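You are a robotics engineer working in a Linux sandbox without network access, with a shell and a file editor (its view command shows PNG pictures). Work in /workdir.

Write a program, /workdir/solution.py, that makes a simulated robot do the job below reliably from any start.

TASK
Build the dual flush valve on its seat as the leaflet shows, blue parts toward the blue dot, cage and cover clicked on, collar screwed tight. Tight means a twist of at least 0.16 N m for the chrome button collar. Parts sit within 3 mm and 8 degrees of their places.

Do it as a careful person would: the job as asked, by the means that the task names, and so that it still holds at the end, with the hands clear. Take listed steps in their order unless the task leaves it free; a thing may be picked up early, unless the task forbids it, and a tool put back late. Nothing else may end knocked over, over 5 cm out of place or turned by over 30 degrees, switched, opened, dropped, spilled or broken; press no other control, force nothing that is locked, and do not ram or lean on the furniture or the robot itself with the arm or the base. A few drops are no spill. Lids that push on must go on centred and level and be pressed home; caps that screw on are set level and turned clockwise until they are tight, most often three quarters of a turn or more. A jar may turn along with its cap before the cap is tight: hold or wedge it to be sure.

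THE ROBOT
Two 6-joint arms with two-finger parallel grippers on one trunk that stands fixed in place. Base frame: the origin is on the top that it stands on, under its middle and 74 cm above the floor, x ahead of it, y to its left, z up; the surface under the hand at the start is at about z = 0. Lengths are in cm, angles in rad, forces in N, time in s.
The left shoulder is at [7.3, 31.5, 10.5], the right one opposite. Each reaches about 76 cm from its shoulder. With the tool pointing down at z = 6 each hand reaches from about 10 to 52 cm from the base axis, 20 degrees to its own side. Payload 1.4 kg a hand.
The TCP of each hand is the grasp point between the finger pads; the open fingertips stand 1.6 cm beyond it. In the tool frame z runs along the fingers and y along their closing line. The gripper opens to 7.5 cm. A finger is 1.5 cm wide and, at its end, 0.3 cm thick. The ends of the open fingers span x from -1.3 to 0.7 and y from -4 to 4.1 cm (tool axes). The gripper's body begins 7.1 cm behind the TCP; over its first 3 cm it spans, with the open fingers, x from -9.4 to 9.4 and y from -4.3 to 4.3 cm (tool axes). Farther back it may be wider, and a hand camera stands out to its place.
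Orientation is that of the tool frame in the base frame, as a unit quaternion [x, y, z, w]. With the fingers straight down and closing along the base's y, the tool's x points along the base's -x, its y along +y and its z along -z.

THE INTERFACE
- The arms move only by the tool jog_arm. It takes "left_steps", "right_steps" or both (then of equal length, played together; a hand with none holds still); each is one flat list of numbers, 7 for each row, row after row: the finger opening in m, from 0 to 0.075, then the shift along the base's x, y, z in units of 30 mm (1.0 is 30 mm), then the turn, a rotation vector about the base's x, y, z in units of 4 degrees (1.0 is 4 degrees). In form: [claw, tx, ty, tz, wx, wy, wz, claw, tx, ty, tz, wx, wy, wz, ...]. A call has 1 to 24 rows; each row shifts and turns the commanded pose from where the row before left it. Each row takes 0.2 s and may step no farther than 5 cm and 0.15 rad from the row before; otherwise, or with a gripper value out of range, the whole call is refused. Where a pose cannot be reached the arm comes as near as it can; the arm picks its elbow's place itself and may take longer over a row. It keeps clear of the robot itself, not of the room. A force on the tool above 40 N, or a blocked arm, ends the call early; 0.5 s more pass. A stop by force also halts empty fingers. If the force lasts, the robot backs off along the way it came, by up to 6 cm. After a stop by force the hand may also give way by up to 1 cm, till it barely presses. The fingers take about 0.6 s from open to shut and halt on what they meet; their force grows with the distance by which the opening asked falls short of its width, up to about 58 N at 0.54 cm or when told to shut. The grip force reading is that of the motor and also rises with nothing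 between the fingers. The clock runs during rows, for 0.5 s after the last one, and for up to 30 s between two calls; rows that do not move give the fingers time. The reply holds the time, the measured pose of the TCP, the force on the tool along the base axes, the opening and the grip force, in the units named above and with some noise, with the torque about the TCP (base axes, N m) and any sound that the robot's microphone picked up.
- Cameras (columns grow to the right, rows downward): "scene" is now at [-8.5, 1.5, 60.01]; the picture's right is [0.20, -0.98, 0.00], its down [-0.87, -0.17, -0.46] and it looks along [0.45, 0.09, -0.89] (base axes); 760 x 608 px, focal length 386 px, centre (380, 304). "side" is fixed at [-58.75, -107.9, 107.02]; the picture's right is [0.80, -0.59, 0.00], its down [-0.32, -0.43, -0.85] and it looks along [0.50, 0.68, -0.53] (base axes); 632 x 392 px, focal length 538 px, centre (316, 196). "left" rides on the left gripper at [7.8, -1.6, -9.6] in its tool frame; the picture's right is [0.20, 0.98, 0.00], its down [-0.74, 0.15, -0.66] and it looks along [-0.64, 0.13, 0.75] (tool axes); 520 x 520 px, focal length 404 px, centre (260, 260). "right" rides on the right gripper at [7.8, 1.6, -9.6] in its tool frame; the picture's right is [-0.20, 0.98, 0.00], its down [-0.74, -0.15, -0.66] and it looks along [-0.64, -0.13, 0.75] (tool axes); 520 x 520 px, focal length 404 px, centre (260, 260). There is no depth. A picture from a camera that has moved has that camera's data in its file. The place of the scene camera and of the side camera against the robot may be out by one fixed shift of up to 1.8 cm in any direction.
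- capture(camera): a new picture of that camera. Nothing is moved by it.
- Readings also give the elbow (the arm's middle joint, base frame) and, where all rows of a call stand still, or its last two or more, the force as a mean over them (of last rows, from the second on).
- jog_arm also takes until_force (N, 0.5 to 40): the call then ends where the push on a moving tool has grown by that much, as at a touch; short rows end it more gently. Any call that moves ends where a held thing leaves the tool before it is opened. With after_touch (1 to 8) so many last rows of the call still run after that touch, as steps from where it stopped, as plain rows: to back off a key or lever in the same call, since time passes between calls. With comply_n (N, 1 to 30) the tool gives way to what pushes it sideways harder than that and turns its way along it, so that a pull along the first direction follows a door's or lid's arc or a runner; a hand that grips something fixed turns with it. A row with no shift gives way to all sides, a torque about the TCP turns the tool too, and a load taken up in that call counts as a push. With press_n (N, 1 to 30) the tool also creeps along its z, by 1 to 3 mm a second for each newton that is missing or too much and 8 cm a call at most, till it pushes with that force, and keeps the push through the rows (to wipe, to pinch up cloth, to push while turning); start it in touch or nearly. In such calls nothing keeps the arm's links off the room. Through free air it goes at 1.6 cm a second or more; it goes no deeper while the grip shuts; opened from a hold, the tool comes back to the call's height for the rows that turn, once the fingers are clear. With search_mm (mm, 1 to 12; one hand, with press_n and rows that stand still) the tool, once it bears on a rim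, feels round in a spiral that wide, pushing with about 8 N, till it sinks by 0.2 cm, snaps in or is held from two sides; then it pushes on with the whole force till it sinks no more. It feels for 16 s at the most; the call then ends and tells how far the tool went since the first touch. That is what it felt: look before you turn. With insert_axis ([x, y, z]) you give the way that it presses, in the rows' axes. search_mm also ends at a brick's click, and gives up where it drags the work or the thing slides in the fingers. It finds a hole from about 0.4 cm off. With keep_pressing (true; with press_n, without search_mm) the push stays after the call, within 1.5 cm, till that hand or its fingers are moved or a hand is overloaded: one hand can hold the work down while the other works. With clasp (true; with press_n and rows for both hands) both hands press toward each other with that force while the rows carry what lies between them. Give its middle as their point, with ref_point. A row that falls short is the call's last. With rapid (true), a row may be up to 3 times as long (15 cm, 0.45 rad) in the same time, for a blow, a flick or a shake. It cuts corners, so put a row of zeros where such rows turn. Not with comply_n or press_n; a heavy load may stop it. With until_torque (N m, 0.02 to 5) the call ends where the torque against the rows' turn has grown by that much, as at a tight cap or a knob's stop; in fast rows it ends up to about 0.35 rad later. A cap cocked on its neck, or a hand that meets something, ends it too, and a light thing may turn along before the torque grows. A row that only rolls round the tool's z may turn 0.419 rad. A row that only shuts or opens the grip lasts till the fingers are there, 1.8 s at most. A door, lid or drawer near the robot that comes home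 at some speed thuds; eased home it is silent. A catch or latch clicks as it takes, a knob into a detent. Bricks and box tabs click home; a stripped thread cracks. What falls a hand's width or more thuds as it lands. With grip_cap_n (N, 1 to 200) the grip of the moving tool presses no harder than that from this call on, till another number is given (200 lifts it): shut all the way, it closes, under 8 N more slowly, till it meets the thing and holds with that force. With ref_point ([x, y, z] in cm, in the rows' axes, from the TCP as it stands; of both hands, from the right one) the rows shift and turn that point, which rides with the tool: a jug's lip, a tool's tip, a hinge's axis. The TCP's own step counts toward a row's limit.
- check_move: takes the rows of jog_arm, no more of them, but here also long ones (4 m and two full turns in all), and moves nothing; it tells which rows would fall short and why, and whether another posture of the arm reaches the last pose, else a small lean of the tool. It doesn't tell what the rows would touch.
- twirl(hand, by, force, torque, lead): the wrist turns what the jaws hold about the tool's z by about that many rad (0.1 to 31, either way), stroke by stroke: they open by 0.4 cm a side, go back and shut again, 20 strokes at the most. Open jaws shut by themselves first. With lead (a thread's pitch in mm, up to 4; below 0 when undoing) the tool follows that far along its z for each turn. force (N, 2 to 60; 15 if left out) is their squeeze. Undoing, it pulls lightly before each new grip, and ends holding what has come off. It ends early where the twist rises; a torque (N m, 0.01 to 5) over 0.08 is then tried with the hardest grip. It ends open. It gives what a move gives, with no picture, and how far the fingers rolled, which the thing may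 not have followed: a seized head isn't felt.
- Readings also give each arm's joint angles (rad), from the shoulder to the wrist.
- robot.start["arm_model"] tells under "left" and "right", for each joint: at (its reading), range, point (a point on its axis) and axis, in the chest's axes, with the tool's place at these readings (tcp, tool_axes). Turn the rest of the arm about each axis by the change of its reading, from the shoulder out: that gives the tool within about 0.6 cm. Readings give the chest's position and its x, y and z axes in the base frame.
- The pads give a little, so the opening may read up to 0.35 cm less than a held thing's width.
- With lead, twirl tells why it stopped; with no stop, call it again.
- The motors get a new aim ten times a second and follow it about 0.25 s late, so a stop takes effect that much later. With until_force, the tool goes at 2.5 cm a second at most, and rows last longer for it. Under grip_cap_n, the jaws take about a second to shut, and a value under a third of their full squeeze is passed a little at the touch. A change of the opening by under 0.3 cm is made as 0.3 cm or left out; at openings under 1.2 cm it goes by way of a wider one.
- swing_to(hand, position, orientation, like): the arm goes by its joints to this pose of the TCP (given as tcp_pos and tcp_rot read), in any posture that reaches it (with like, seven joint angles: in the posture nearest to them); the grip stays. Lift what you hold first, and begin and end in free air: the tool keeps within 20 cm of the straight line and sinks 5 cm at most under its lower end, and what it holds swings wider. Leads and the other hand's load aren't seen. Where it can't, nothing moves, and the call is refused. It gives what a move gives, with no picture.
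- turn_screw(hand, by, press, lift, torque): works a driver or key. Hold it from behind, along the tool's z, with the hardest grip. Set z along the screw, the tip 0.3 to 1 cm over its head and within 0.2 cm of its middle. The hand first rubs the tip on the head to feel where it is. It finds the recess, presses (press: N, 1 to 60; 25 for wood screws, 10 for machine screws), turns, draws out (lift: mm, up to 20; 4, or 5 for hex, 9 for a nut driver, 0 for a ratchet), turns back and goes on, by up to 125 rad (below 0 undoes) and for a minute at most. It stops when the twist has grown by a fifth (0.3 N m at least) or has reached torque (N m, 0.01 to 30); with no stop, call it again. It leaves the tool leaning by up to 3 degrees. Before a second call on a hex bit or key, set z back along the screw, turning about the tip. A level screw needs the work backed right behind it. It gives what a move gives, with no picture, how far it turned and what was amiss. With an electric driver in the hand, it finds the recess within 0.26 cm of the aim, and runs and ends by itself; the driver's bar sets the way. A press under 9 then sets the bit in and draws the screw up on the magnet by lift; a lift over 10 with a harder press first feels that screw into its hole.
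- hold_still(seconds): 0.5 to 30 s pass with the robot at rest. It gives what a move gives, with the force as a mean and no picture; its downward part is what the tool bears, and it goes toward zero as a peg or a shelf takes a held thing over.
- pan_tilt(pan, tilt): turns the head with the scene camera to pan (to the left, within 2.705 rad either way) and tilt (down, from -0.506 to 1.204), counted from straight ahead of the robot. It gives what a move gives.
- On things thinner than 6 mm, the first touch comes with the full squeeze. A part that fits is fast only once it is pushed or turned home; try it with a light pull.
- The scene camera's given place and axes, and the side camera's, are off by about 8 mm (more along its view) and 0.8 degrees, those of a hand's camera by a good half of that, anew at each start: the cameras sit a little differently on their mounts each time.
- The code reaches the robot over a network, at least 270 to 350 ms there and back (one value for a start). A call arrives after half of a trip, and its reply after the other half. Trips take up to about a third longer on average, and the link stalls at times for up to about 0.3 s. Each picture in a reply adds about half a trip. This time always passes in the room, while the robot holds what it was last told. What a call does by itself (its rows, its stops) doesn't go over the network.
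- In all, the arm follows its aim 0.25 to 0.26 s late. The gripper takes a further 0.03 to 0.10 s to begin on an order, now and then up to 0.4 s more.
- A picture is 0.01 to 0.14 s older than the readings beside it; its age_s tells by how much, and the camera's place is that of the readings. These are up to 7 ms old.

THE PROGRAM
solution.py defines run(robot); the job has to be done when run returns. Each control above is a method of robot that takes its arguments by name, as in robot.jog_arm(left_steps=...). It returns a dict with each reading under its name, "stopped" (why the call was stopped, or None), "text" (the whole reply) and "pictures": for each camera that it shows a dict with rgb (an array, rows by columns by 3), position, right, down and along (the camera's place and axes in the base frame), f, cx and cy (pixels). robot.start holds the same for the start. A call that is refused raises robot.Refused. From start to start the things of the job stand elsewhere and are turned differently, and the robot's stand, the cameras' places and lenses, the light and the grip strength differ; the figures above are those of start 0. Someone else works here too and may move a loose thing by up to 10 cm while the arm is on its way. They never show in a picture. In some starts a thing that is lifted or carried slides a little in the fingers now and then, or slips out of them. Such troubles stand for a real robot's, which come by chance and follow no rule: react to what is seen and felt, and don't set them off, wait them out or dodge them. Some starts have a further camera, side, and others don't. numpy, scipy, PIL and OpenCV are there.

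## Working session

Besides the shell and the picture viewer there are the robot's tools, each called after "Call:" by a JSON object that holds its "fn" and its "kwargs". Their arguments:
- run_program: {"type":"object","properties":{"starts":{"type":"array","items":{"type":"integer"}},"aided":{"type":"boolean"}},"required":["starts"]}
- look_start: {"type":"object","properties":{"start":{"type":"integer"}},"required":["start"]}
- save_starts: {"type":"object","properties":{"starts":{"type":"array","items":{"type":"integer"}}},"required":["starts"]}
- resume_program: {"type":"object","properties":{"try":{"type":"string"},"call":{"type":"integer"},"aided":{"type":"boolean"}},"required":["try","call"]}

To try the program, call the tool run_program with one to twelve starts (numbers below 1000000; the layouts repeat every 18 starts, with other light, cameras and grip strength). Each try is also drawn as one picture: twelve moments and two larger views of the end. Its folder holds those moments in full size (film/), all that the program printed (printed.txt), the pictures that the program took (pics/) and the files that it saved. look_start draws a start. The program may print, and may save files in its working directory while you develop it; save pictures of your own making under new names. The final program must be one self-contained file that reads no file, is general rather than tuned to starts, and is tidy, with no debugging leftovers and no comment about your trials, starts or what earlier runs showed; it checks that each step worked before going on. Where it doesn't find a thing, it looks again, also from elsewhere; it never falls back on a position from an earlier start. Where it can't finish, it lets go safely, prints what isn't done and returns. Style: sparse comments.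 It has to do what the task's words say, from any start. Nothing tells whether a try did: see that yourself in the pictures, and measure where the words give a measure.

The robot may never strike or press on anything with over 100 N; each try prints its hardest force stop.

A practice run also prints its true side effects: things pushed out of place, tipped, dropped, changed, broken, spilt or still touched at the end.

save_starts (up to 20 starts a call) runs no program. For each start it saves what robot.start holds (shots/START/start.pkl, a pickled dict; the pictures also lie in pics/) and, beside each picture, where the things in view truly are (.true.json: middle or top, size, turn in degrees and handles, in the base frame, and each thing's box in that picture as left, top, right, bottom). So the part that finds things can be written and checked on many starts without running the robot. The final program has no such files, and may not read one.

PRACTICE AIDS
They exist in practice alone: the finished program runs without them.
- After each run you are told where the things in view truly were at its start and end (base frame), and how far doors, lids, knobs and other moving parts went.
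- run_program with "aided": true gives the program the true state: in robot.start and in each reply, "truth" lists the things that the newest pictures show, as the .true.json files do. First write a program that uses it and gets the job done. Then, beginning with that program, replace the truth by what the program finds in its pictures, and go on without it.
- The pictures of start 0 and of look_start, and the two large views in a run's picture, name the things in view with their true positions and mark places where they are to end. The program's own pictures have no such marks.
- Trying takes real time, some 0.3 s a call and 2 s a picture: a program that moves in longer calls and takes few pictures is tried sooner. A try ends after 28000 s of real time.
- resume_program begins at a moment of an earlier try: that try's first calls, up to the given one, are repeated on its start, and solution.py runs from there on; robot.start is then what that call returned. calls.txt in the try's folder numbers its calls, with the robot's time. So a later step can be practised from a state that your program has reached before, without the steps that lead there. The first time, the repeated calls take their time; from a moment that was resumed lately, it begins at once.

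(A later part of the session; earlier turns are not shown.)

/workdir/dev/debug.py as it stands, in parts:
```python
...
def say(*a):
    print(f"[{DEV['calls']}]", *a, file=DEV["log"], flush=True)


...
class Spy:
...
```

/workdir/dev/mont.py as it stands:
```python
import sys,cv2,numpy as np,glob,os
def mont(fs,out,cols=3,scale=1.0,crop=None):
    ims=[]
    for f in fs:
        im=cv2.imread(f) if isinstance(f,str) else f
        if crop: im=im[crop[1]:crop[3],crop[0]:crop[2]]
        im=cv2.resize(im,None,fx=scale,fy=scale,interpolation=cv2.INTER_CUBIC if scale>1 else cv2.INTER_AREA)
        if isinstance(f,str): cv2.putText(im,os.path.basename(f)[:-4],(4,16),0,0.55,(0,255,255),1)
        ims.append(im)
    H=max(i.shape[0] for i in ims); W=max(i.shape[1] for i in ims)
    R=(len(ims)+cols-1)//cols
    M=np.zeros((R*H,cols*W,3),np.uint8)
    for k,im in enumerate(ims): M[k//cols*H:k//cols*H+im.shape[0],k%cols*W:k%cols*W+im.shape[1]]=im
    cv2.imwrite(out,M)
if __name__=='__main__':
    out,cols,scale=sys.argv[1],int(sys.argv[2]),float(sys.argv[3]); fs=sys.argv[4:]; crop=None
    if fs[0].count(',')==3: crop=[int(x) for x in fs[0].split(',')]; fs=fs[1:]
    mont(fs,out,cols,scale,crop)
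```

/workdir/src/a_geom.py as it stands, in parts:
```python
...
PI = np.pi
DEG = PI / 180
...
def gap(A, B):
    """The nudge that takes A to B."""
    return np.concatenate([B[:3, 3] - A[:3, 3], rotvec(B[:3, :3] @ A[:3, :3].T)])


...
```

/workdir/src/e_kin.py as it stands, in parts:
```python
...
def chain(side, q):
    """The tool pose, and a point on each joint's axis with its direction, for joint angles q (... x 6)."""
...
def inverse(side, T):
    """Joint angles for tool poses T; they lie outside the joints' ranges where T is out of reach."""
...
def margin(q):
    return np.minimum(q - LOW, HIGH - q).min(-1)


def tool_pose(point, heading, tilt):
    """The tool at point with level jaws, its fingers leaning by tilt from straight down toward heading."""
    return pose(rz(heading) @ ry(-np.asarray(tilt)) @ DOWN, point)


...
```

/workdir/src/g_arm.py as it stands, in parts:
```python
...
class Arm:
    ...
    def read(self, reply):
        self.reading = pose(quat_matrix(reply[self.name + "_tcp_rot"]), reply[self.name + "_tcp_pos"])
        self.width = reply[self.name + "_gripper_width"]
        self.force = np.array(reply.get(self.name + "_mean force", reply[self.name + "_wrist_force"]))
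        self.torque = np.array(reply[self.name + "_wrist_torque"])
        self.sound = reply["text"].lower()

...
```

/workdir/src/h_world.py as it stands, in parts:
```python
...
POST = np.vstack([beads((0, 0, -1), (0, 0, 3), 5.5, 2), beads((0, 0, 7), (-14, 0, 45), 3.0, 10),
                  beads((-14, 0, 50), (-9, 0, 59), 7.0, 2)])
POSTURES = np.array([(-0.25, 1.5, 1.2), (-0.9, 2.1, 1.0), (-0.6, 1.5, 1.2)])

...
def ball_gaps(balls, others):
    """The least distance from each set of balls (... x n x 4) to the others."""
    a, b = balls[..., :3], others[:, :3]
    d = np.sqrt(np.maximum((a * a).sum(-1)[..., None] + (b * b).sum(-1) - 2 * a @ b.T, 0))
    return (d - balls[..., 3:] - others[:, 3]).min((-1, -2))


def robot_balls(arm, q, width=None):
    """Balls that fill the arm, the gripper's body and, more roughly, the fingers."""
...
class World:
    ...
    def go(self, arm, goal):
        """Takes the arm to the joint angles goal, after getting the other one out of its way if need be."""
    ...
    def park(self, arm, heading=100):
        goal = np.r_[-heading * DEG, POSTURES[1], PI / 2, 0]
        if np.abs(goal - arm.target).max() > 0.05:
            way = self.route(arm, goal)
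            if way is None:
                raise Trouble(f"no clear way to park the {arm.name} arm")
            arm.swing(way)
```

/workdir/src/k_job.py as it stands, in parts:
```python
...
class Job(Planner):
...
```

```bash
cd /workdir && cat src/i_look.py src/j_plan.py
```

```text
# ---------------------------------------------------------------- looking

class Lookout(World):
    """Finds things with the head's camera and measures them with the hands' cameras."""

    def __init__(self, robot):
        self.leaflet = Thing("leaflet", leaflet_shape(), WHITE, 1)
        self.seat = Thing("seat", seat_shape(), WOOD, 1)
        self.stand = Thing("rod stand", stand_shape(), WOOD, 2)
        self.parts = valve_parts(self.seat)
        self.loose = [self.stand, Thing("nest", nest_shape(), WOOD, 4)] + self.parts
        super().__init__(robot, [self.leaflet, self.seat] + self.loose)
        self.head_error = None

    def built(self, *but):
        return [self.seat] + [part for part in self.parts if part.fitted and part not in but]

    def head_view(self, pan):
        self.robot.pan_tilt(pan=float(pan), tilt=1.03)
        view = View(self.robot.capture(camera="scene")["pictures"]["scene"])
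        view.balls = np.vstack([POST[:-5]] + [np.vstack([robot_balls(a, a.q), base_balls(a.side)]) for a in self.arms])
        view.balls[:, 3] += 0.8
        if self.head_error is not None:
            given, bodies = view.T, self.standing()
            tie = Tie(view, spread(1.2, 0.8))
            view.T = nudge(given, self.head_error)
            turn_view(view, self.seat, bodies, 18)
            share, amount = fit([(view, self.seat)], bodies, [view], [tie], (4, 3, 2))[0][0].support()
            if share > 0.4 and amount > 30:
                self.head_error = gap(given, view.T)
            view.T = nudge(given, self.head_error)
        return view

    def hand_view(self, arm):
        view, other = arm.picture(), self.other(arm)
        view.balls = np.vstack([robot_balls(other, other.q)[:-16], POST, base_balls(-1), base_balls(1)])
        view.screens.append((other.fingers().shape, inv(view.T) @ other.T))
        return view

    def viewpoints(self, arm, point, distances, tilts, above=80):
        """Joint angles and camera poses that show point above the fingers, with room to spare."""
        radial = np.arctan2(point[1] + 30 * arm.side, point[0] - 6)
        d, heading, tilt = (g.ravel() for g in np.meshgrid(distances, np.arange(-105, 106, 15) * DEG, np.array(tilts) * DEG))
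        T = tool_pose((0, 0, 0), radial + heading, tilt)
        in_tool = move(arm.mount, np.outer(d, unit([0, -above, 404])))
        T[:, :3, 3] = point - (T[:, :3, :3] @ in_tool[..., None])[..., 0]
        q = inverse(arm.side, T)
        k = np.flatnonzero((margin(q) > 0.15) & (T[:, 2, 3] > 10.5))
        k = k[self.room(arm, q[k], 7.5) > 1.5] if len(k) else k
        return q[k], T[k] @ arm.mount

    def views_around(self, near):
        """Ever more thorough looks over the table: from the head with the arms out of the way, then from the hands."""
        ahead = np.arctan2(near[1], near[0] + 14)
        for heading, pans in ((100, (ahead, ahead + 0.6, ahead - 0.6)), (140, (0.6, -0.6)), (20, (0.9, -0.9))):
            for arm in self.arms:
                self.park(arm, heading)
            for pan in pans:
                yield self.head_view(pan)
        spots = [np.array([x, y, 0.0]) for x in (10, 27, 44) for y in range(-60, 61, 20)]
        for spot in sorted([near * [1, 1, 0]] + spots, key=lambda p: norm(p - near)):
            arm = self.arms[int(spot[1] < 0)]
            q, _ = self.viewpoints(arm, spot, (26, 32), (-10, 0, 10, 20))
            if len(q):
                self.go(arm, q[np.abs(q[:, 4:] - (PI / 2, 0)).sum(1).argmin()])
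                yield self.hand_view(arm)

    def candidates(self, view, thing, bodies, near=None):
        found = find(view, thing, bodies, near)
        if "rod" in thing.name and thing is not self.stand and self.stand.T is not None:
            give = spread((0.1, 0.1, 0.03), (4, 4, 1))
            found += [track(view, thing.shape, self.stand.T @ shift(x, 0, 0.6), bodies, give, 3) for x in (-2.1, 2.1)]
        return sorted(found, key=lambda m: -m[0])

    def search(self, things, near, looks=40):
        """Looks for things whose places are not known, till each is found or there is nowhere left to look from."""
        found, scores = [], {}
        for count, view in enumerate(self.views_around(near), 1):
            for thing in things:
                if scores.get(thing, 0) < 0.55:
                    bodies = [t for t in self.standing(thing) if scores.get(t, 1) > 0.42]
                    found += [(score, thing, T) for score, T in self.candidates(view, thing, bodies) if score > 0.25
                              and all(norm(move(T, thing.shape.middle) - p) > 2 for p in thing.not_at)]
                    scores = self.assign(things, found)
            worst = min(scores.get(thing, 0) for thing in things)
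            if worst > (0.55 if count < 3 else 0.42 if count < 5 else 0.3) or count >= looks:
                break

    def assign(self, things, found):
        """Gives each thing its best place that no better match has taken."""
        scores, taken = {}, []
        for thing in things:
            thing.T = None
        for score, thing, T in sorted(found, key=lambda m: -m[0]):
            middle = move(T, thing.shape.middle)
            if thing.T is None and all(norm(middle - p) > 0.5 * (r + thing.shape.radius) or t is self.stand for t, p, r in taken):
                thing.T, thing.doubt, scores[thing] = T, 0.5, score
                taken.append((thing, middle, thing.shape.radius))
        return scores

    def survey(self):
        view = View(self.robot.start["pictures"]["scene"])
        self.leaflet.T, self.leaflet.doubt = find_leaflet(view, self.leaflet, [])[1], 1.5
        ahead = self.leaflet.T[:3, 3] - [28, 0, 0]
        self.search([self.seat], ahead)
        if self.seat.T is None:
            raise Trouble("the seat was not found")
        self.calibrate()
        self.seat.doubt, self.head_error = 0.0, np.zeros(6)
        for arm in self.arms:
            self.park(arm)
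        score, T = find_leaflet(self.head_view(np.arctan2(ahead[1], 70)), self.leaflet, [self.seat])
        if score > 0.4:
            self.leaflet.T, self.leaflet.doubt = T, 0.7
        self.search(self.loose, self.seat.T[:3, 3], looks=7)

    def calibrate(self):
        """Finds where the hands' cameras sit, the joints' zero errors and the seat's place, from pictures of the seat."""
        shots, mounts = [], {}
        for arm in self.arms:
            arm.jaws(7.5)
            q, _ = self.viewpoints(arm, self.seat.T[:3, 3] + UP, (23, 28, 34), (-10, 0, 10, 20, 30))
            chosen = [q[np.abs(q - np.median(q, 0)).sum(1).argmin()]]
            for _ in range(4):
                chosen.append(q[np.linalg.norm((q[:, None] - chosen) * [2, 1.5, 1.5, 1, 1.5, 0.7], axis=2).min(1).argmax()])
            views, fits = [], []
            for goal in sorted(chosen, key=lambda c: c[0]):
                self.go(arm, goal)
                views.append(self.hand_view(arm))
                fits.append(gap(arm.given_mount, mount_from_fingers(views[-1], arm.fingers().shape, arm.given_mount)[0]))
            mounts[arm] = nudge(arm.given_mount, np.median(fits, 0))
            shots += views
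            self.park(arm)

        def model(x):
            for arm, own in zip(self.arms, x[3:].reshape(2, 9)):
                arm.zero_error, arm.mount = own[:6], pose(rot(own[6:])) @ mounts[arm]
            self.seat.T = pose(rz(x[2]), (x[0], x[1], 0))
            for view in shots:
                view.T = forward(view.arm.side, view.joints + view.arm.zero_error) @ view.arm.mount

        def misfit(x):
            model(x)
            misses = [gap(self.seat.T, view.T @ seen) / spread(0.1, 0.25) for view, seen in sightings]
            return np.concatenate(misses + [x[3:] / np.tile([0.025, 0.025, 0.025, 0.03, 0.03, 0.06, 0.01, 0.01, 0.01], 2)])

        x = np.r_[self.seat.T[:2, 3], yaw_of(self.seat.T), np.zeros(18)]
        for rough in (True, False):
            model(x)
            sightings = []
            for view in shots:
                view.screens[0] = (view.screens[0][0], inv(view.arm.mount))
                guesses = [self.seat.T] + [T for _, T in find(view, self.seat, [], self.seat.T[:3, 3])[:rough]]
                best = 0.4, None
                for T in guesses:
                    body = Body(self.seat.shape, T)
                    shift_body(view, body, [body], 40 if rough else 12)
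                    edges, _ = fit([(view, body)], [body], [body], [Tie(body, spread(2, 4))], (14, 10, 6, 4, 2.5)[2 - 2 * rough:])
                    best = max(best, (edges[0].support()[0], body.T), key=lambda b: b[0])
                if best[1] is not None:
                    sightings.append((view, inv(view.T) @ best[1]))
            if any(sum(view.arm is arm for view, _ in sightings) < 2 for arm in self.arms):
                raise Trouble("the hands' cameras did not make out the seat")
            x = least_squares(misfit, x, loss="soft_l1", f_scale=2.0, x_scale=np.r_[1, 1, np.full(19, 0.02)]).x
        before = [arm.target for arm in self.arms]
        model(x)
        for arm in self.arms:
            arm.target = arm.q
        note("calibrated", x=x, misfit=misfit(x), shots=shots, sightings=sightings)

    def inspect(self, arm, part):
        """Measures a loose part from close by; it loses its place if it is not to be seen."""
        view, near = self.hand_view(arm), part.middle()
        if norm((near - self.stand.middle())[:2]) < 4 if self.stand.T is not None else False:
            score, T = track(view, self.stand.shape, self.stand.T, self.standing(self.stand), spread((1, 1, 0.4), (1, 1, 4)), 30)
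            if score > 0.3:
                for thing in self.standing(self.stand):
                    if norm((thing.middle() - self.stand.middle())[:2]) < 3:
                        thing.T, thing.doubt = T @ inv(self.stand.T) @ thing.T, 0.1
                self.stand.T, self.stand.doubt = T, 0.05
        bodies = self.standing(part)
        found = self.candidates(view, part, bodies, near)
        if not found or found[0][0] < 0.45:
            found.append(track(view, part.shape, part.T, bodies, spread((0.6, 0.6, 0.4), 3), 25))
        score, T = max(found, key=lambda m: m[0])
        note("inspect", part=part, score=score, T=T, view=view, bodies=bodies)
        if score < 0.33:
            part.T = None
            part.not_at.append(near)
            part.last_seen = near
            raise Trouble(f"the {part.name} is not where it was seen")
        part.T, part.doubt = part.spun_like(T, part.T), 0.1

    def watch(self, worker, point, sweep):
        """Brings the other arm's camera to look at point from the side, clear of the worker's joint angles sweep."""
        arm = self.other(worker)
        q, cameras = self.viewpoints(arm, point, (22, 25, 28, 32, 37), (5, 15, 25, 35), above=50)
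        taken = robot_balls(worker, sweep).reshape(-1, 4)
        sights = unit(point - cameras[:, :3, 3])
        own = unit(point - (worker.T @ worker.mount)[:3, 3])
        cost = (3 * (sights @ own) ** 2 + 4 * (sights[:, 2] + 0.45) ** 2 + 0.3 * np.abs(q - arm.target).max(1)
                + np.linalg.norm(point - cameras[:, :3, 3], axis=1) / 12)
        for k in np.argsort(cost)[:120]:
            line = beads(cameras[k, :3, 3], point - 3 * sights[k], 1.0, 12)
            if ball_gaps(robot_balls(arm, q[k], 7.5), taken) > 4.5 and ball_gaps(line, robot_balls(worker, worker.q)[:-16]) > 0.5:
                way = self.route(arm, q[k])
                if way is not None:
                    arm.swing(way)
                    return [arm]
        if ball_gaps(robot_balls(arm, arm.q), taken) < 4.5:
            self.park(arm)
        return []

    def valve_views(self, arms, part):
        """New pictures, with the cameras' poses fitted to what is built of the valve."""
        views = [self.hand_view(arm) for arm in arms]
        built, bodies = self.built(part), self.standing(part) + [part]
        ties = [Tie(view, spread(0.3, 0.4)) for view in views]
        for view, tie in zip(views, ties):
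            fit([(view, thing) for thing in built], bodies, [view], [tie], (8, 4))
        return views, ties, built, bodies

    def sight_held(self, arm, watchers):
        """Measures how the arm holds its part; gives the shift from the valve's frame to the frame the arm moves in."""
        part = arm.held
        part.T = arm.T @ arm.grip
        views, ties, built, bodies = self.valve_views([arm] + watchers, part)
        part.T = views[0].T @ inv(arm.mount) @ arm.grip
        ties.append(Tie(part, spread((0.4, 0.15, 0.4), (1.5, 6, 1.5)), base=views[0], handle=inv(arm.grip)))
        shift_body(views[0], part, bodies, 16)
        fit([(views[0], part)], bodies, [part], ties[-1:], (8, 5))
        edges, _ = fit([(view, thing) for view in views for thing in built + [part]], bodies, views + [part], ties, (5, 3, 2))
        tool = views[0].T @ inv(arm.mount)
        note("held", part=part, edges=edges, views=views, moved=gap(arm.grip, inv(tool) @ part.T), local=gap(tool, arm.T))
        arm.grip = inv(tool) @ part.T
        return arm.T @ inv(tool)

    def sight_placed(self, arms, part):
        """Measures where a part that was let go sits on the valve."""
        views, ties, built, bodies = self.valve_views(arms, part)
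        ties.append(Tie(part, spread(0.3, 3)))
        edges, _ = fit([(view, thing) for view in views for thing in built + [part]], bodies, views + [part], ties, (8, 5, 3, 2))
        note("placed", part=part, edges=edges, views=views)
        return arms[0].T @ inv(views[0].T @ inv(arms[0].mount))
# ---------------------------------------------------------------- planning grasps

LOOK, HOVER, REGRASP = 6.0, 0.7, 5.0
HEIGHTS = np.array([0, 0.15, 0.3, 0.6, 0.9, 1.3, 1.8, 2.5, 3.5, 5, 7])


def opening_for(part):
    return min(part.width + (1.3 if part.name == "cage" else 2.2), 7.5)


@lru_cache(maxsize=None)
def grasps(part):
    """Tool poses in the part's frame, what speaks against each, and in which of its rests each can be taken."""
    headings = [0] if part.turns == 0 else [-90, 90] if "button" in part.name else range(0, 360, 15)
    tilts = np.r_[-175:-30:10, -30:40:5, 45:185:10] * DEG
    heading, tilt, hold, depth = (g.ravel() for g in np.meshgrid(np.array(headings) * DEG, tilts, part.holds, (0.4, 1.0)))
    G = tool_pose(np.c_[0 * hold + part.shape.middle[0], 0 * hold, hold], heading, tilt)
    G = G @ shift(-0.05 - 0.3 * np.sin(2 * tilt) * (depth < 0.5), 0, depth - 1.6)
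    cost = 0.4 * (depth < 0.5) + 0.25 * np.array([part.holds.index(h) for h in hold])
    usable = np.zeros((len(part.rests), len(G)), bool)
    hand = np.vstack([finger_balls(part.width + 0.7), palm_balls(1, part.width), palm_balls(-1, part.width)])
    for i, rest in enumerate(part.rests):
        for spin in part.alike()[::6] if part.turns == 0 else [np.eye(4)]:
            T = rest @ spin @ G
            balls = carry_balls(T, hand)
            usable[i] |= (np.abs(T[:, 2, 1]) < 0.05) & (T[:, 2, 2] < -0.45) & ((balls[..., 2] - balls[..., 3]).min(1) > 0.1)
    k = np.flatnonzero(usable.any(0))
    for width, back in ((part.width + 0.7, 0), (opening_for(part), 1), (opening_for(part), 2.5)):
        balls = carry_balls(G[k] @ shift(z=-back), np.vstack([finger_balls(width), palm_balls(1, width)]))
        room = part.shape.distance(balls[..., :3].reshape(-1, 3)).reshape(len(k), -1) - balls[..., 3]
        k = k[room.min(1) > 0.05]
    return G[k], cost[k], usable[:, k]


def strain(q):
    """What speaks against working at joint angles q; infinite where a joint is too near its end."""
    m = margin(q)
    return np.where(m > 0.11, 4 * np.maximum(0.3 - m, 0) + 0.5 * (q[..., 4] - PI / 2) ** 2 + 0.05 * q[..., 5] ** 2, np.inf)


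class Planner(Lookout):
    """Chooses the hand and the grasp for a part, and where to set it down in between if no single grasp will do."""

    def table_costs(self, arm, part, poses, G, exact):
        """For each pose of the part (n) and grasp (m), the cost of taking it or setting it down, and the best spin."""
        spins = part.alike()
        T = poses[:, None, None] @ spins[None, :, None] @ G
        cost = np.full(T.shape[:3], np.inf)
        k = np.nonzero((np.abs(T[..., 2, 1]) < 0.12) & (T[..., 2, 2] < -0.43))
        T = T[k]
        q = inverse(arm.side, np.array([T, T @ shift(z=-LOOK), shift(z=3) @ T, T @ shift(z=-2.5)][:4 if exact else 2]))
        c = strain(q).max(0) + (np.arccos(-T[:, 2, 2].clip(-1, 1)) / 0.8) ** 2
        ok = np.flatnonzero(c < np.inf)
        if exact and len(ok):
            room = np.min([self.room(arm, step[ok], opening_for(part), [part]) for step in q], 0)
            c[ok] += np.where(room > 0.08, 2 * np.maximum(0.6 - room, 0), np.inf)
        cost[k] = c
        return cost.min(1), spins[cost.argmin(1)]

    def goal_costs(self, arm, part, G):
        """For each grasp, the cost of fitting the part, its best spin, and the height at which to let it go."""
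        spins = part.alike()
        T = (part.home() @ spins[:, None] @ G).reshape(-1, 4, 4)
        heights = np.r_[HEIGHTS[HEIGHTS < part.entry], part.entry + HOVER]
        q = inverse(arm.side, shift(z=np.r_[heights, max(heights[-1], 2.5)])[:, None] @ T)
        lean = np.arccos(-T[:, 2, 2].clip(-1, 1))
        cost = strain(q).max(0) + ((lean - 0.15) / 0.42) ** 2 + 3 * np.maximum(T[:, 2, 0], 0)
        cost[(lean > 0.95) | (margin(q[0] + windup(arm.side, q[0], part.push * 1.3)) < 0.08)] = np.inf
        release = np.zeros(len(T))
        ok = np.flatnonzero(cost < np.inf)
        if len(ok):
            room = np.array([self.room(arm, step[ok], part.width + 0.7, [part]) for step in q[:-1]])
            room = np.minimum.accumulate(room[::-1])[::-1]
            allowed = (room > 0.1) & (heights <= (0 if part.push else part.entry - 0.25))[:, None]
            penalty = np.where(allowed, 2 * np.maximum(0.4 - room, 0) + 4 * heights[:, None] / (part.entry + 0.5), np.inf)
            cost[ok] += penalty.min(0)
            release[ok] = heights[penalty.argmin(0)]
        cost, release = cost.reshape(len(spins), -1), release.reshape(len(spins), -1)
        best = cost.argmin(0)
        return cost.min(0), spins[best], release[best, np.arange(len(G))]

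    def free_spots(self, part, count):
        """Places on the table with room around them, spread out."""
        x, y = (g.ravel() for g in np.meshgrid(np.arange(12, 47, 2.0), np.arange(-46, 47, 2.0)))
        spots = np.c_[x, y + self.seat.T[1, 3], 0 * x]
        room = np.linalg.norm(spots[:, None, :2] - [(0, 0), (6, 30), (6, -30)], axis=2).min(1) - 12
        for thing in self.standing(part):
            room = np.minimum(room, thing.shape.distance(move(inv(thing.T), spots + 0.3 * UP)) - 5 * (thing is self.leaflet))
        room[np.linalg.norm(spots[:, None, :2] - [(6, 30), (6, -30)], axis=2).min(1) > 47] = 0
        chosen = []
        while len(chosen) < count and room.max() > part.shape.radius + 1:
            chosen.append(spots[np.minimum(room, part.shape.radius + 8).argmax()])
            room[np.linalg.norm(spots - chosen[-1], axis=1) < 9] = 0
        return chosen

    def stops(self, part, count=14):
        """Poses on the table at which the part may be set down, with the index of each one's rest."""
        poses = [(pose(rz(yaw), spot) @ rest, i) for spot in self.free_spots(part, count) for i, rest in enumerate(part.rests)
                 for yaw in (np.arange(24) * 15 * DEG if part.turns or i else [0])]
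        return np.array([T for T, _ in poses]).reshape(-1, 4, 4), np.array([i for _, i in poses], int)

    def plan(self, part):
        """The next move: arm, the part's pose now, grasp, the pose to carry it to, and the release height if that is home."""
        G, own, usable = grasps(part)
        takes, spins = (np.array(a)[:, 0] for a in zip(*(self.table_costs(arm, part, part.T[None], G, True) for arm in self.arms)))
        homes, home_spins, releases = (np.array(a) for a in zip(*(self.goal_costs(arm, part, G) for arm in self.arms)))
        takes = takes + own + self.dislike(part, spins, G)
        a, g = np.unravel_index((takes + homes).argmin(), takes.shape)
        direct = self.arms[a], part.T @ spins[a, g], G[g], part.goal @ home_spins[a, g], releases[a, g]
        if takes[a, g] + homes[a, g] < takes.min() + homes.min() + REGRASP:
            note("plan", part=part, cost=(takes[a, g], homes[a, g]), G=G[g], arm=self.arms[a], release=releases[a, g])
            return direct
        poses, rests = self.stops(part)
        stop = np.full((len(poses), 2, len(G)), np.inf, np.float32)
        stop_spins = {}

        def weigh(rows, exact):
            k = np.flatnonzero(usable[rests[rows[0]]])
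            for i, arm in enumerate(self.arms):
                stop[rows[:, None], i, k], spin = self.table_costs(arm, part, poses[rows], G[k], exact)
                if exact:
                    stop_spins[rows[0], i] = dict(zip(k, spin[0]))

        for rest in np.unique(rests):
            for rows in np.array_split(np.flatnonzero(rests == rest), 14):
                if len(rows):
                    weigh(rows, False)
        for _ in range(40 if len(poses) else 0):
            onward = homes
            for _ in range(3):
                from_stop = (stop + own + onward).min((1, 2)) + REGRASP
                onward = np.minimum(homes, (stop + from_stop[:, None, None]).min(0))
            a, g = np.unravel_index((takes + onward).argmin(), takes.shape)
            if takes[a, g] + onward[a, g] == np.inf:
                break
            chain_of, holding = [], (a, g)
            while onward[holding] < homes[holding] and len(chain_of) < 4:
                chain_of.append((stop[(slice(None), *holding)] + from_stop).argmin())
                holding = np.unravel_index((stop[chain_of[-1]] + own + onward).argmin(), takes.shape)
            if not chain_of:
                return direct
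            unsure = [p for p in chain_of if (p, 0) not in stop_spins]
            if not unsure:
                note("plan", part=part, cost=(takes[a, g], onward[a, g]), G=G[g], arm=self.arms[a], chain=poses[chain_of])
                return self.arms[a], part.T @ spins[a, g], G[g], poses[chain_of[0]] @ stop_spins[chain_of[0], a][g], None
            weigh(np.array(unsure[:1]), True)
        if (takes + homes).min() < np.inf:
            return direct
        raise Trouble(f"no grasp brings the {part.name} to its place")

    def dislike(self, part, spins, G):
        """A cost for grasps like those that have failed on this part."""
        R = (part.T @ spins @ G)[..., :3, :3]
        cost = np.zeros(R.shape[:2])
        for arm, failed in part.failed:
            a = self.arms.index(arm)
            cost[a] += 3 * np.exp(-((R[a] - failed[:3, :3]) ** 2).sum((1, 2)) / 0.3)
        return cost
```

```bash
cd /workdir && cat src/k_job.py dev/build.py dev/debug.py dev/lib.py
```

```text
# ---------------------------------------------------------------- the job

class Job(Planner):
    def pick(self, part):
        """Takes the part; gives the arm, the pose to carry it to, and the release height if that is its home."""
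        for _ in range(4):
            arm, T, G, goal, release = self.plan(part)
            part.T = T
            self.trying = arm, T @ G
            self.trying_part = part
            arm.opening = opening_for(part)
            self.go(arm, inverse(arm.side, T @ G @ shift(z=-LOOK)))
            self.inspect(arm, part)
            moved = gap(T, part.T)
            if norm(moved[:3]) < 1.5 and norm(moved[3:]) < 10 * DEG:
                break
        else:
            raise Trouble(f"the {part.name} does not stay in one place")
        arm.slide(part.T @ G @ shift(z=-2.5), 1.5)
        arm.slide(part.T @ G, 0.6)
        note("at grasp", arm=arm, miss=gap(arm.T, part.T @ G))
        arm.jaws(0, part.squeeze)
        if abs(arm.width - part.width + 0.1) > 0.35:
            arm.jaws(opening_for(part))
            arm.slide(arm.aimed @ shift(z=-LOOK))
            raise Trouble(f"the jaws did not close on the {part.name}")
        arm.held, arm.grip = part, inv(arm.T) @ part.T
        arm.grip[1, 3] -= move(arm.grip, move(G, (0, 0, 1.0)))[1]
        note("gripped", arm=arm)
        arm.slide(shift(z=3) @ arm.aimed, 0.6)
        return arm, goal, release

    def set_down(self, arm, T):
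        part = arm.held
        self.go(arm, inverse(arm.side, shift(z=3) @ T @ inv(arm.grip)))
        self.sight_in_hand(arm)
        arm.slide(shift(z=1) @ T @ inv(arm.grip))
        arm.slide(shift(z=-0.25) @ T @ inv(arm.grip), 0.3)
        note("set down", arm=arm, miss=gap(arm.T, arm.aimed))
        arm.target = arm.q
        arm.follow([arm.q])
        part.T, part.doubt = part.at_rest(arm.T @ arm.grip), 0.2
        arm.jaws(part.width + 0.9)
        arm.held = None
        arm.slide(arm.aimed @ shift(z=-1))
        arm.opening = opening_for(part)
        arm.slide(arm.aimed @ shift(z=1 - LOOK))

    def sight_in_hand(self, arm):
        view, part = self.hand_view(arm), arm.held
        part.T = arm.T @ arm.grip
        bodies = self.standing() + [part]
        tie = Tie(part, spread((0.4, 0.15, 0.4), (1.5, 6, 1.5)), handle=inv(arm.grip))
        shift_body(view, part, bodies, 16)
        edges, _ = fit([(view, part)], bodies, [part], [tie], (10, 6, 4, 2.5))
        note("held", part=part, edges=edges, views=[view], moved=gap(arm.grip, inv(arm.T) @ part.T), local=np.zeros(6))
        arm.grip = inv(arm.T) @ part.T

    def fit_part(self, arm, goal, release):
        part = arm.held
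        home, hover = part.base.T @ goal, part.entry + HOVER
        sweep = inverse(arm.side, shift(z=[hover, hover / 2, 0]) @ home @ inv(arm.grip))
        self.go(arm, sweep[0])
        watchers = self.watch(arm, move(home, part.entry * UP * (part.entry < 4) + (part.entry >= 4) * 0.7 * part.entry * UP), sweep)
        local = np.eye(4)
        for _ in range(5):
            arm.settle(local @ shift(z=hover) @ home @ inv(arm.grip))
            local = self.sight_held(arm, watchers)
            home = part.spun_like(home, part.T) if part.turns == 0 else home
            off = gap(part.T, shift(z=hover) @ home)
            note("hover", part=part, off=off)
            if norm(off[:2]) < 0.07 and abs(off[2]) < 0.3 and norm(off[3:]) < 0.8 * DEG:
                break
        top, height = arm.aimed, hover - off[2] + gap(arm.T, arm.aimed)[2]
        for level in [part.entry - 1.0] * (part.entry - 1.0 > release + 0.5) + [release]:
            arm.slide(shift(z=level - height) @ top, 0.3 if level > part.entry - 3.5 else 0.5)
            note("lowered", arm=arm, level=level, miss=gap(arm.aimed, arm.T))
            self.sight_held(arm, watchers)
            note("hover", part=part, off=gap(part.T, shift(z=level) @ home))
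        if part.push:
            for force in (8, 16, 24, 32):
                arm.press(force)
                note("pressed", arm=arm, force=force, miss=gap(arm.aimed, arm.T))
                if "click" in arm.sound:
                    break
            arm.press(0)
        if part.name == "collar":
            raise SystemExit
        arm.jaws(part.width + 0.7)
        arm.held = None
        part.T = home
        arm.slide(shift(z=max(hover, 2.5) - height) @ top)
        self.sight_placed([arm] + watchers, part)
        note("result", part=part, off=gap(part.spun_like(home, part.T), part.T))
        part.fitted, part.doubt = True, 0.0

    def build(self, part):
        while not part.fitted:
            if part.T is None:
                self.search([part], part.last_seen if part.last_seen is not None else self.seat.T[:3, 3])
            arm, goal, release = self.pick(part)
            if release is None:
                self.set_down(arm, goal)
            else:
                self.fit_part(arm, goal, release)


def run(robot):
    job = Job(robot)
    job.survey()
    for part in job.parts:
        note("begin", job=job, part=part)
        job.build(part)
"""build.py [final] [RESUME=run,call] [STOP=part] [EXTRA=file]"""
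import glob,sys,re
src=''.join(open(f).read().rstrip('\n')+'\n\n\n' for f in sorted(glob.glob('/workdir/src/*.py'))).rstrip('\n')+'\n'
a=dict(x.split('=') for x in sys.argv[1:] if '=' in x)
if 'final' in sys.argv:
    src=''.join(l for l in src.splitlines(True) if not l.strip().startswith('note('))
else:
    d=open('/workdir/dev/debug.py').read()
    if 'RESUME' in a: r,c=a['RESUME'].split(','); d=d.replace('RESUME = None',f'RESUME = ("{r}", {c})')
    if 'STOP' in a: d=d.replace('STOP = None',f'STOP = "{a["STOP"]}"')
    src+=d
    if 'EXTRA' in a: src+='\n'+open(a['EXTRA']).read()
open('/workdir/solution.py','w').write(src); compile(src,'s','exec'); print(len(src.splitlines()),'lines')


# ================================================================ development only
import os, pickle, time, traceback
np.set_printoptions(precision=2, suppress=True, linewidth=200)
DEV = dict(n=0, calls=0, log=open("log.txt", "w"), t0=time.time(), job=None, truth={})
RESUME = None
STOP = None


def say(*a):
    print(f"[{DEV['calls']}]", *a, file=DEV["log"], flush=True)


def six(d):
    return "[" + " ".join(f"{x * 10:.1f}" for x in d[:3]) + "mm " + " ".join(f"{x / DEG:.1f}" for x in d[3:]) + "deg]"


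def overlay(view, edges):
    im = cv2.resize(view.rgb[:int(view.size[1]), :, ::-1], None, fx=1.5, fy=1.5, interpolation=cv2.INTER_CUBIC)
    for e in edges:
        if e.view is view and len(e.local):
            px = view.project(move(e.body.T, e.local))
            ok = (e.score * np.exp(-0.5 * e.misses() ** 2)).max(1) > 0.25 if hasattr(e, "score") else np.ones(len(px), bool)
            for p, o in zip(px, ok):
                q = ((p + 0.5) * 1.5 - 0.5) * 16
                cv2.circle(im, (int(q[0]), int(q[1])), 14, (255, 0, 255) if o else (0, 255, 255), -1, cv2.LINE_AA, 4)
    return im


def save(tag, views, edges):
    name = f"o{DEV['calls']:04d}_{tag.replace(' ', '_')}.jpg"
    cv2.imwrite(name, np.hstack([overlay(v, edges) for v in views]), [cv2.IMWRITE_JPEG_QUALITY, 80])


def state_of(job):
    arms = [{k: v for k, v in vars(a).items() if k not in ("robot", "held")} | {"held": a.held and a.held.name} for a in job.arms]
    things = {t.name: {k: v for k, v in vars(t).items() if k in ("T", "doubt", "fitted", "not_at", "last_seen")} for t in job.things}
    return dict(arms=arms, things=things, head_error=job.head_error)


def restore(job, s):
    names = {t.name: t for t in job.things}
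    for t in job.things:
        vars(t).update(s["things"][t.name])
    for a, d in zip(job.arms, s["arms"]):
        vars(a).update(d)
        a.held = names.get(d["held"])
    job.head_error = s["head_error"]


def checkpoint(tag=""):
    if DEV["job"] is not None:
        DEV.setdefault("states", {})[DEV["calls"]] = pickle.dumps(state_of(DEV["job"]))


def note(tag, **k):
    part, arm = k.get("part"), k.get("arm")
    name = part.name if part else ""
    if tag == "calibrated":
        m = k["misfit"][:6 * len(k["sightings"])].reshape(-1, 6) * spread(0.1, 0.25)
        say(tag, len(k["sightings"]), "seat", k["x"][:3], "L", (k["x"][3:12] * 1e3).round(), "R", (k["x"][12:] * 1e3).round(), "rms", six(np.sqrt((m ** 2).mean(0))))
    elif tag == "begin":
        say("=====", name, f"{time.time() - DEV['t0']:.0f}s")
        checkpoint()
        if STOP and name == STOP:
            raise SystemExit
    elif tag == "plan":
        G = k["G"]
        say(tag, name, arm.name, "cost %.1f+%.1f" % k["cost"], "tilt %.0f" % (np.arctan2(-G[2, 0], -G[2, 2]) / DEG), "tcp z %.2f" % G[2, 3], "at", part.T[:3, 3],
            k.get("release", ""), [(T[:2, 3].round(), round(T[2, 2], 1)) for T in k.get("chain", [])])
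    elif tag == "inspect":
        b = Body(part.shape, k["T"])
        e = Edges(k["view"], b, k["bodies"] + [b])
        if len(e.local) > 3:
            e.search(2)
        say(tag, name, "score %.2f" % k["score"], "edges %.2f %.0f" % (e.support() if len(e.local) > 3 else (0, 0)), "moved", six(gap(part.T, part.spun_like(k["T"], part.T))), "z %.2f" % k["T"][2, 3])
        save("inspect " + name, [k["view"]], [e])
    elif tag in ("held", "placed"):
        sup = lambda f: " ".join("%.2f/%.0f" % e.support() for e in k["edges"] if f(e) and len(e.local) > 3)
        say(tag, name, "own", sup(lambda e: e.body is part), "base", sup(lambda e: e.body is part.base), *(("grip", six(k["moved"]), "local", six(k["local"])) if tag == "held" else ()))
        save(tag + " " + name, k["views"], k["edges"])
    elif tag in ("hover", "result"):
        say("  " + tag, name, six(k["off"]))
    elif arm is not None:
        say("  " + tag, {a: b for a, b in k.items() if a not in ("arm", "miss", "part")}, six(k["miss"]) if "miss" in k else "", "F", arm.force, "M", arm.torque, "w", arm.width,
            [l for l in arm.sound.split("\n") if "sound" in l or "click" in l or "hear" in l])
    else:
        say(tag, k)


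class Spy:
    def __init__(self, robot):
        self.inner, self.start, self.Refused = robot, robot.start, robot.Refused

    def __getattr__(self, name):
        def call(**k):
            reply = getattr(self.inner, name)(**k)
            DEV["calls"] += 1
            extra = [l for l in reply["text"].split("\n") if not l.startswith(("left_", "right_", "clock", "chest", "head pan", "left joints", "right joints"))]
            if name == "jog_arm" and (reply["stopped"] or any(w in reply["text"].lower() for w in ("reach", "sound", "click", "thud", "crack"))):
                say("   REPLY", reply["stopped"], extra)
            for t in reply.get("truth") or []:
                DEV["truth"][t["name"]] = t
            return reply
        return call


real_run, real_init, real_survey = run, Job.__init__, Job.survey


def dev_init(self, robot):
    if RESUME:
        robot.start = pickle.load(open(f"/workdir/runs/{RESUME[0]}/start.pkl", "rb"))
    else:
        pickle.dump(robot.start, open("start.pkl", "wb"))
    real_init(self, robot)
    DEV["job"] = self


def dev_survey(self):
    if RESUME:
        restore(self, pickle.loads(pickle.load(open(f"/workdir/runs/{RESUME[0]}/states.pkl", "rb"))[RESUME[1]]))
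        DEV["calls"] = RESUME[1]
    else:
        real_survey(self)
        say("found", {t.name: None if t.T is None else t.middle()[:2].round(1).tolist() for t in self.things})


Job.__init__, Job.survey = dev_init, dev_survey


def run(robot):
    try:
        real_run(Spy(robot))
    except SystemExit:
        checkpoint()
    except Exception:
        say(traceback.format_exc())
        print(traceback.format_exc()[-600:])
    finally:
        say("end", f"{time.time() - DEV['t0']:.0f}s")
        pickle.dump(DEV.get("states", {}), open("states.pkl", "wb"))
import pickle,glob,json,time,sys,os
os.environ['OPENBLAS_NUM_THREADS']='1'
for f in sorted(glob.glob('/workdir/src/*.py')): exec(compile(open(f).read(),f,'exec'))
exec(open('/workdir/dev/models.py').read())
from mont import mont
np.set_printoptions(precision=2,suppress=True,linewidth=170)
def draw(view,found,scale=2,box=None,col=None):
    pts=np.vstack([e.view.project(move(e.body.T,e.local)) for e in found if e.view is view]+[np.zeros((0,2))])
    if box is None:
        lo=np.maximum(pts.min(0)-15,0).astype(int); hi=np.minimum(pts.max(0)+15,view.size).astype(int)
    else: lo,hi=np.array(box[:2]),np.array(box[2:])
    im=cv2.resize(view.rgb[lo[1]:hi[1],lo[0]:hi[0],::-1],None,fx=scale,fy=scale,interpolation=cv2.INTER_CUBIC)
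    for e in found:
        if e.view is not view or not len(e.local): continue
        px=e.view.project(move(e.body.T,e.local))
        ok=(e.score*np.exp(-0.5*(e.misses()/1.0)**2)).max(1)>0.25 if hasattr(e,'score') else np.ones(len(px),bool)
        for p,o in zip(px,ok):
            q=((p-lo+0.5)*scale-0.5)*16; cv2.circle(im,(int(q[0]),int(q[1])),20,(255,0,255) if o else (0,255,255),-1,cv2.LINE_AA,4)
    return im
def aim(v,b,bodies,reach=45,step=1.5):
    e=Edges(v,b,bodies)
    if len(e.local)<10: return 0
    d,sc=e.best_shift(reach,step)
    c=move(b.T,b.shape.middle); v.T=pose(turn_onto(v.rays(v.project(c)+d),unit(c-v.T[:3,3]))@v.T[:3,:3],v.T[:3,3])
    return sc
def ba(make,p,items,fixed=(),reaches=(8,6,4,3,2.5,2),extra=(),sp=0.3):
    """items: (view, body, ties, other bodies); views are free"""
    keys=[k for k in p if k not in fixed]; p0=dict(p); n=len(keys)
    for reach in reaches:
        sh=make(p); sh2=[make({**p,k:p[k]+1e-5}) for k in keys]
        data=[]
        for v,b,ties,others in items:
            b.shape=sh; e=Edges(v,b,[b]+others)
            if len(e.local)<10: continue
            e.search(reach); eye=move(inv(b.T),v.T[:3,3]); base=sh.edges(eye)[0]
            D=[]
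            for s2 in sh2:
                q=s2.edges(eye)[0]
                D.append((q[e.index]-base[e.index])/1e-5 if q.shape==base.shape else np.zeros_like(e.local))
            data.append((e,np.stack(D,-1),ties))
        for blur in np.maximum(reach*np.array([0.6,0.45,0.33,0.25,0.25]),0.6):
            S=np.eye(n)/sp**2; gs=np.array([(p[k]-p0[k])/sp**2 for k in keys]); back=[]
            for e,D,ties in data:
                miss,w=e.matched(blur); w=np.sqrt(w)/max(1,blur); Jb,Jv=e.slopes()
                Jp=np.einsum('ni,nik->nk',Jb[:,:3]@e.body.T[:3,:3],D)*w[:,None]; Jv=Jv*w[:,None]; r=-miss*w
                A=Jv.T@Jv; ga=Jv.T@r
                for t in ties:
                    er,sl=t.linear(); J=sl[id(e.view)]; A+=J.T@J; ga+=J.T@er
                B=Jv.T@Jp; Ai=np.linalg.inv(A)
                S+=Jp.T@Jp-B.T@Ai@B; gs+=Jp.T@r-B.T@Ai@ga; back.append((Ai,B,ga))
            dp=-np.linalg.solve(S,gs)
            for k,x in zip(keys,dp): p[k]+=x
            for (e,D,_),(Ai,B,ga) in zip(data,back):
                e.view.T=nudge(e.view.T,-Ai@(ga+B@dp)); e.local=e.local+D@dp
    sd=np.sqrt(np.diag(np.linalg.inv(S)))
    print(' '.join(f"{k}={p[k]:.3f}" + (f"(±{s:.2f})" if s>0.015 else '') for k,s in zip(keys,sd)))
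    print('support',np.array([e.support()[0] for e,_,_ in data]))
    return [e for e,_,_ in data]

SH={'washer':ring(RED,1.1,2.4,1.0,0.1,0.1).done(),'tube':tube_shape(),'cage':cage_shape(),'blue float':ring(BLUE,.34,1.8,4.2,.2,.15).done(.25),'green float':ring(GREEN,.34,1.5,2.6,.2,.15).done(.25),'cover':cover_shape(),'collar':collar_shape(),'blue rod':rod_shape(BLUE),'green rod':rod_shape(GREEN),'blue button':button_shape(BLUE),'green button':button_shape(GREEN),'leaflet':leaflet_shape()}
def short(n):
    w=n.split(); return w[0]+' '+w[-1] if w[0] in('blue','green') else w[-1]
def truth_pose(t):
    n=short(t['name']); R=rz(t['yaw']*DEG); c=np.array([0,0,t['size'][2]/2])
    if n=='cage' and t['tilt']>45: R=R@rz(PI)@rx(-95*DEG)
    if n=='leaflet': R=R@rz(PI/2)
    if 'button' in n: c[0]=1.05
    return pose(R,t['centre']-R@c)
def start_truth(k):
    out={}
    for f in glob.glob(f'/workdir/shots/{k}/pics/000_*.true.json'):
        t=json.load(open(f)); t=t if isinstance(t,list) else t['things']
        for x in t: out[short(x['name'])]=truth_pose(x)
    return out
DBG=False
def note(tag,**k): pass
```

View /workdir/runs/008_start3/film.png

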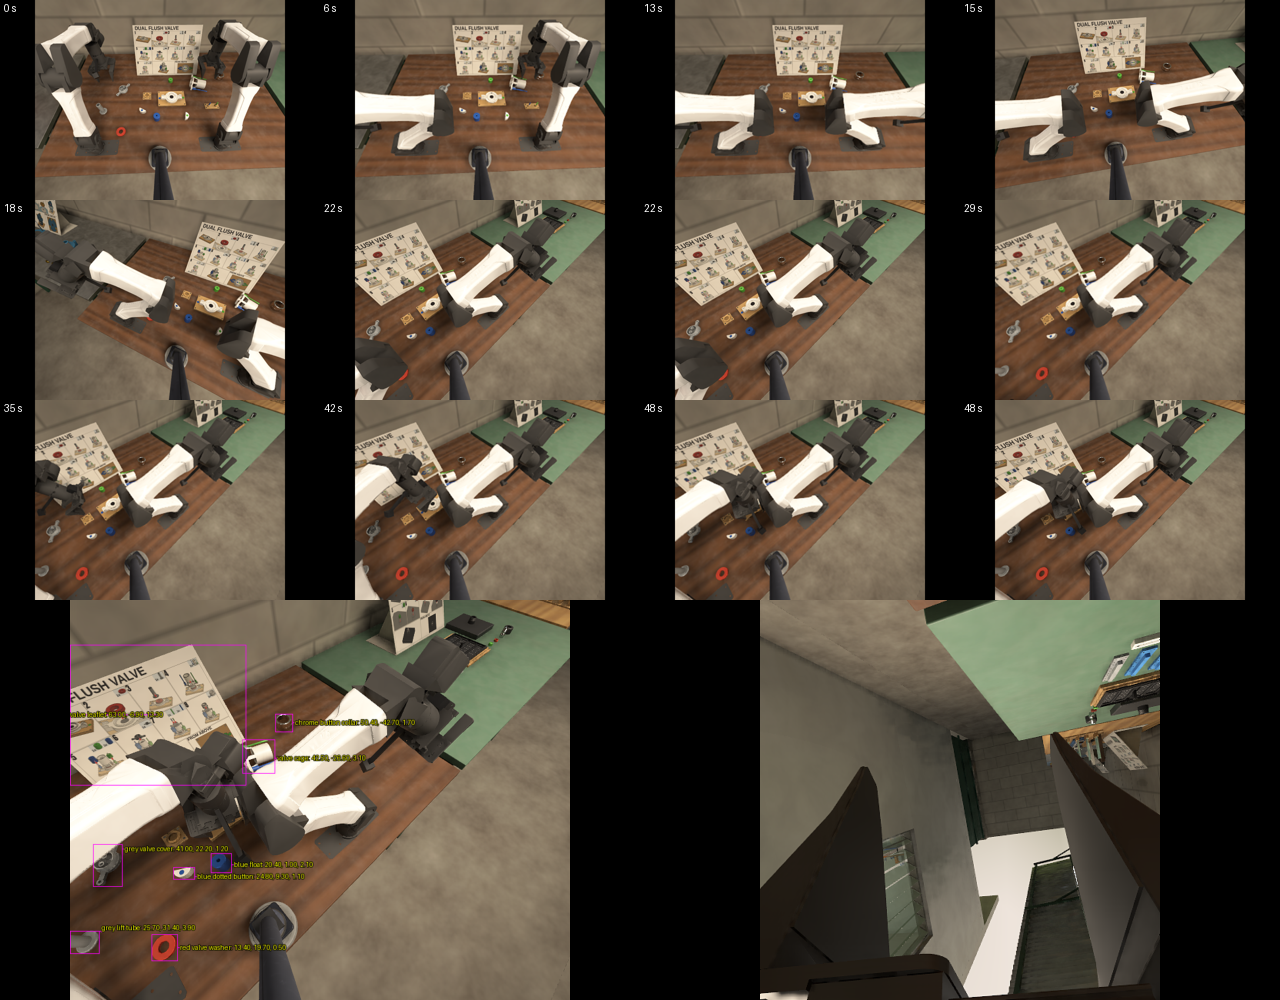

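```bash
cd /workdir && cat runs/008_start3/log.txt | head -20; cat > dev/t20.py <<'E'
exec(open('/workdir/dev/lib.py').read())
for p in [(-0.25,1.5,1.2),(0,1.35,1.2),(0,1.2,1.4),(-0.1,1.3,1.4),(-0.9,2.1,1.0),(-0.6,1.5,1.2)]:
    q=np.r_[-100*DEG,p,PI/2,0]
    T,pts,_=chain(1,q)
    print(p,'tcp',T[:3,3],'z axis',T[:3,2],'elbow',pts[2],'wrist',pts[3])
E
python3 dev/t20.py; tail -3 runs/008_start3/calls.txt | cut -c1-400
```

```text
[21]    REPLY None ['left hand out of reach, approached as far as the arm can: row 9 (row 9: the arm would meet the other arm; short by 1.0 cm and 0.087 rad)']
[21] Traceback (most recent call last):
  File "solution.py", line 1889, in run
    real_run(Spy(robot))
    ~~~~~~~~^^^^^^^^^^^^
  File "solution.py", line 1751, in run
    job.survey()
    ~~~~~~~~~~^^
  File "solution.py", line 1880, in dev_survey
    real_survey(self)
    ~~~~~~~~~~~^^^^^^
  File "solution.py", line 1343, in survey
    self.calibrate()
    ~~~~~~~~~~~~~~^^
  File "solution.py", line 1363, in calibrate
    self.go(arm, goal)
    ~~~~~~~^^^^^^^^^^^
  File "solution.py", line 1225, in go
    arm.swing(way)
    ~~~~~~~~~^^^^^
(-0.25, 1.5, 1.2) tcp [  1.01 -58.33  28.18] z axis [-0.11 -0.63 -0.77] elbow [  6.79 -25.54  36.08] wrist [  3.08 -46.57  49.5 ]
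(0, 1.35, 1.2) tcp [  0.04 -63.82  25.72] z axis [-0.1  -0.55 -0.83] elbow [  5.65 -31.97  36.9 ] wrist [  1.73 -54.22  48.12]
(0, 1.2, 1.4) tcp [  0.57 -60.8   28.51] z axis [-0.09 -0.51 -0.86] elbow [  5.65 -31.97  36.9 ] wrist [  2.06 -52.32  51.37]
(-0.1, 1.3, 1.4) tcp [  1.03 -58.21  28.38] z axis [-0.09 -0.51 -0.86] elbow [  6.11 -29.37  36.77] wrist [  2.52 -49.72  51.24]
(-0.9, 2.1, 1.0) tcp [  2.73 -48.53  23.68] z axis [-0.14 -0.8  -0.59] elbow [  9.24 -11.6   26.91] wrist [  5.66 -31.95  41.38]
(-0.6, 1.5, 1.2) tcp [  2.34 -50.76  36.29] z axis [-0.15 -0.85 -0.5 ] elbow [  8.24 -17.29  32.29] wrist [  5.56 -32.52  52.22]
19 44.6 s jog_arm
20 45.0 s capture
21 47.9 s jog_arm
```

```bash
cd /workdir && python3 - <<'E'
import re
p='src/h_world.py'; s=open(p).read()
s=s.replace("POSTURES = np.array([(-0.25, 1.5, 1.2), (-0.9, 2.1, 1.0), (-0.6, 1.5, 1.2)])","POSTURES = np.array([(0.0, 1.2, 1.4), (-0.25, 1.5, 1.2), (-0.9, 2.1, 1.0)])")
s=s.replace("goal = np.r_[-heading * DEG, POSTURES[1], PI / 2, 0]","goal = np.r_[-heading * DEG, POSTURES[0], PI / 2, 0]")
open(p,'w').write(s)
E
cat > dev/ex6.py <<'E'
def run(robot):
    job = Job(Spy(robot))
    L, R = job.arms
    rng = np.random.default_rng(1)
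    out = []
    try:
        for trial in range(5):
            job.park(L); 
            Tw = tool_pose((rng.uniform(28,38), rng.uniform(-8,8), 16), rng.uniform(0,1.6), rng.uniform(0.2,0.5))
            qw = inverse(R.side, Tw)
            if margin(qw) < 0.1: continue
            job.go(R, qw)
            job.go(L, inverse(L.side, tool_pose((28, 38, 18), 0, 0.4)))
            n = 0
            while n < 40:
                T = tool_pose(Tw[:3,3] + rng.uniform((-18,0,-4),(14,26,12)), rng.uniform(-2.2,0.6), rng.uniform(0,0.8))
                q = inverse(L.side, T)
                if margin(q) < 0.15: continue
                g = ball_gaps(robot_balls(L, q), robot_balls(R, R.q))
                if not -2 < g < 9 or ball_gaps(robot_balls(L,q), POST) < 6: continue
                d = gap(L.aim, T)
                r = robot.check_move(left_steps=np.r_[0.075, d[:3]/3, d[3:]/(4*DEG)].tolist())
                n += 1
                t = r["text"]
                out.append((R.q, q, g, t))
                if n < 3 and trial == 0: say(t)
    except Exception:
        say(traceback.format_exc())
    pickle.dump(out, open("probe.pkl", "wb"))
E
python3 dev/build.py EXTRA=dev/ex6.py
```

```text
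1927 lines
```

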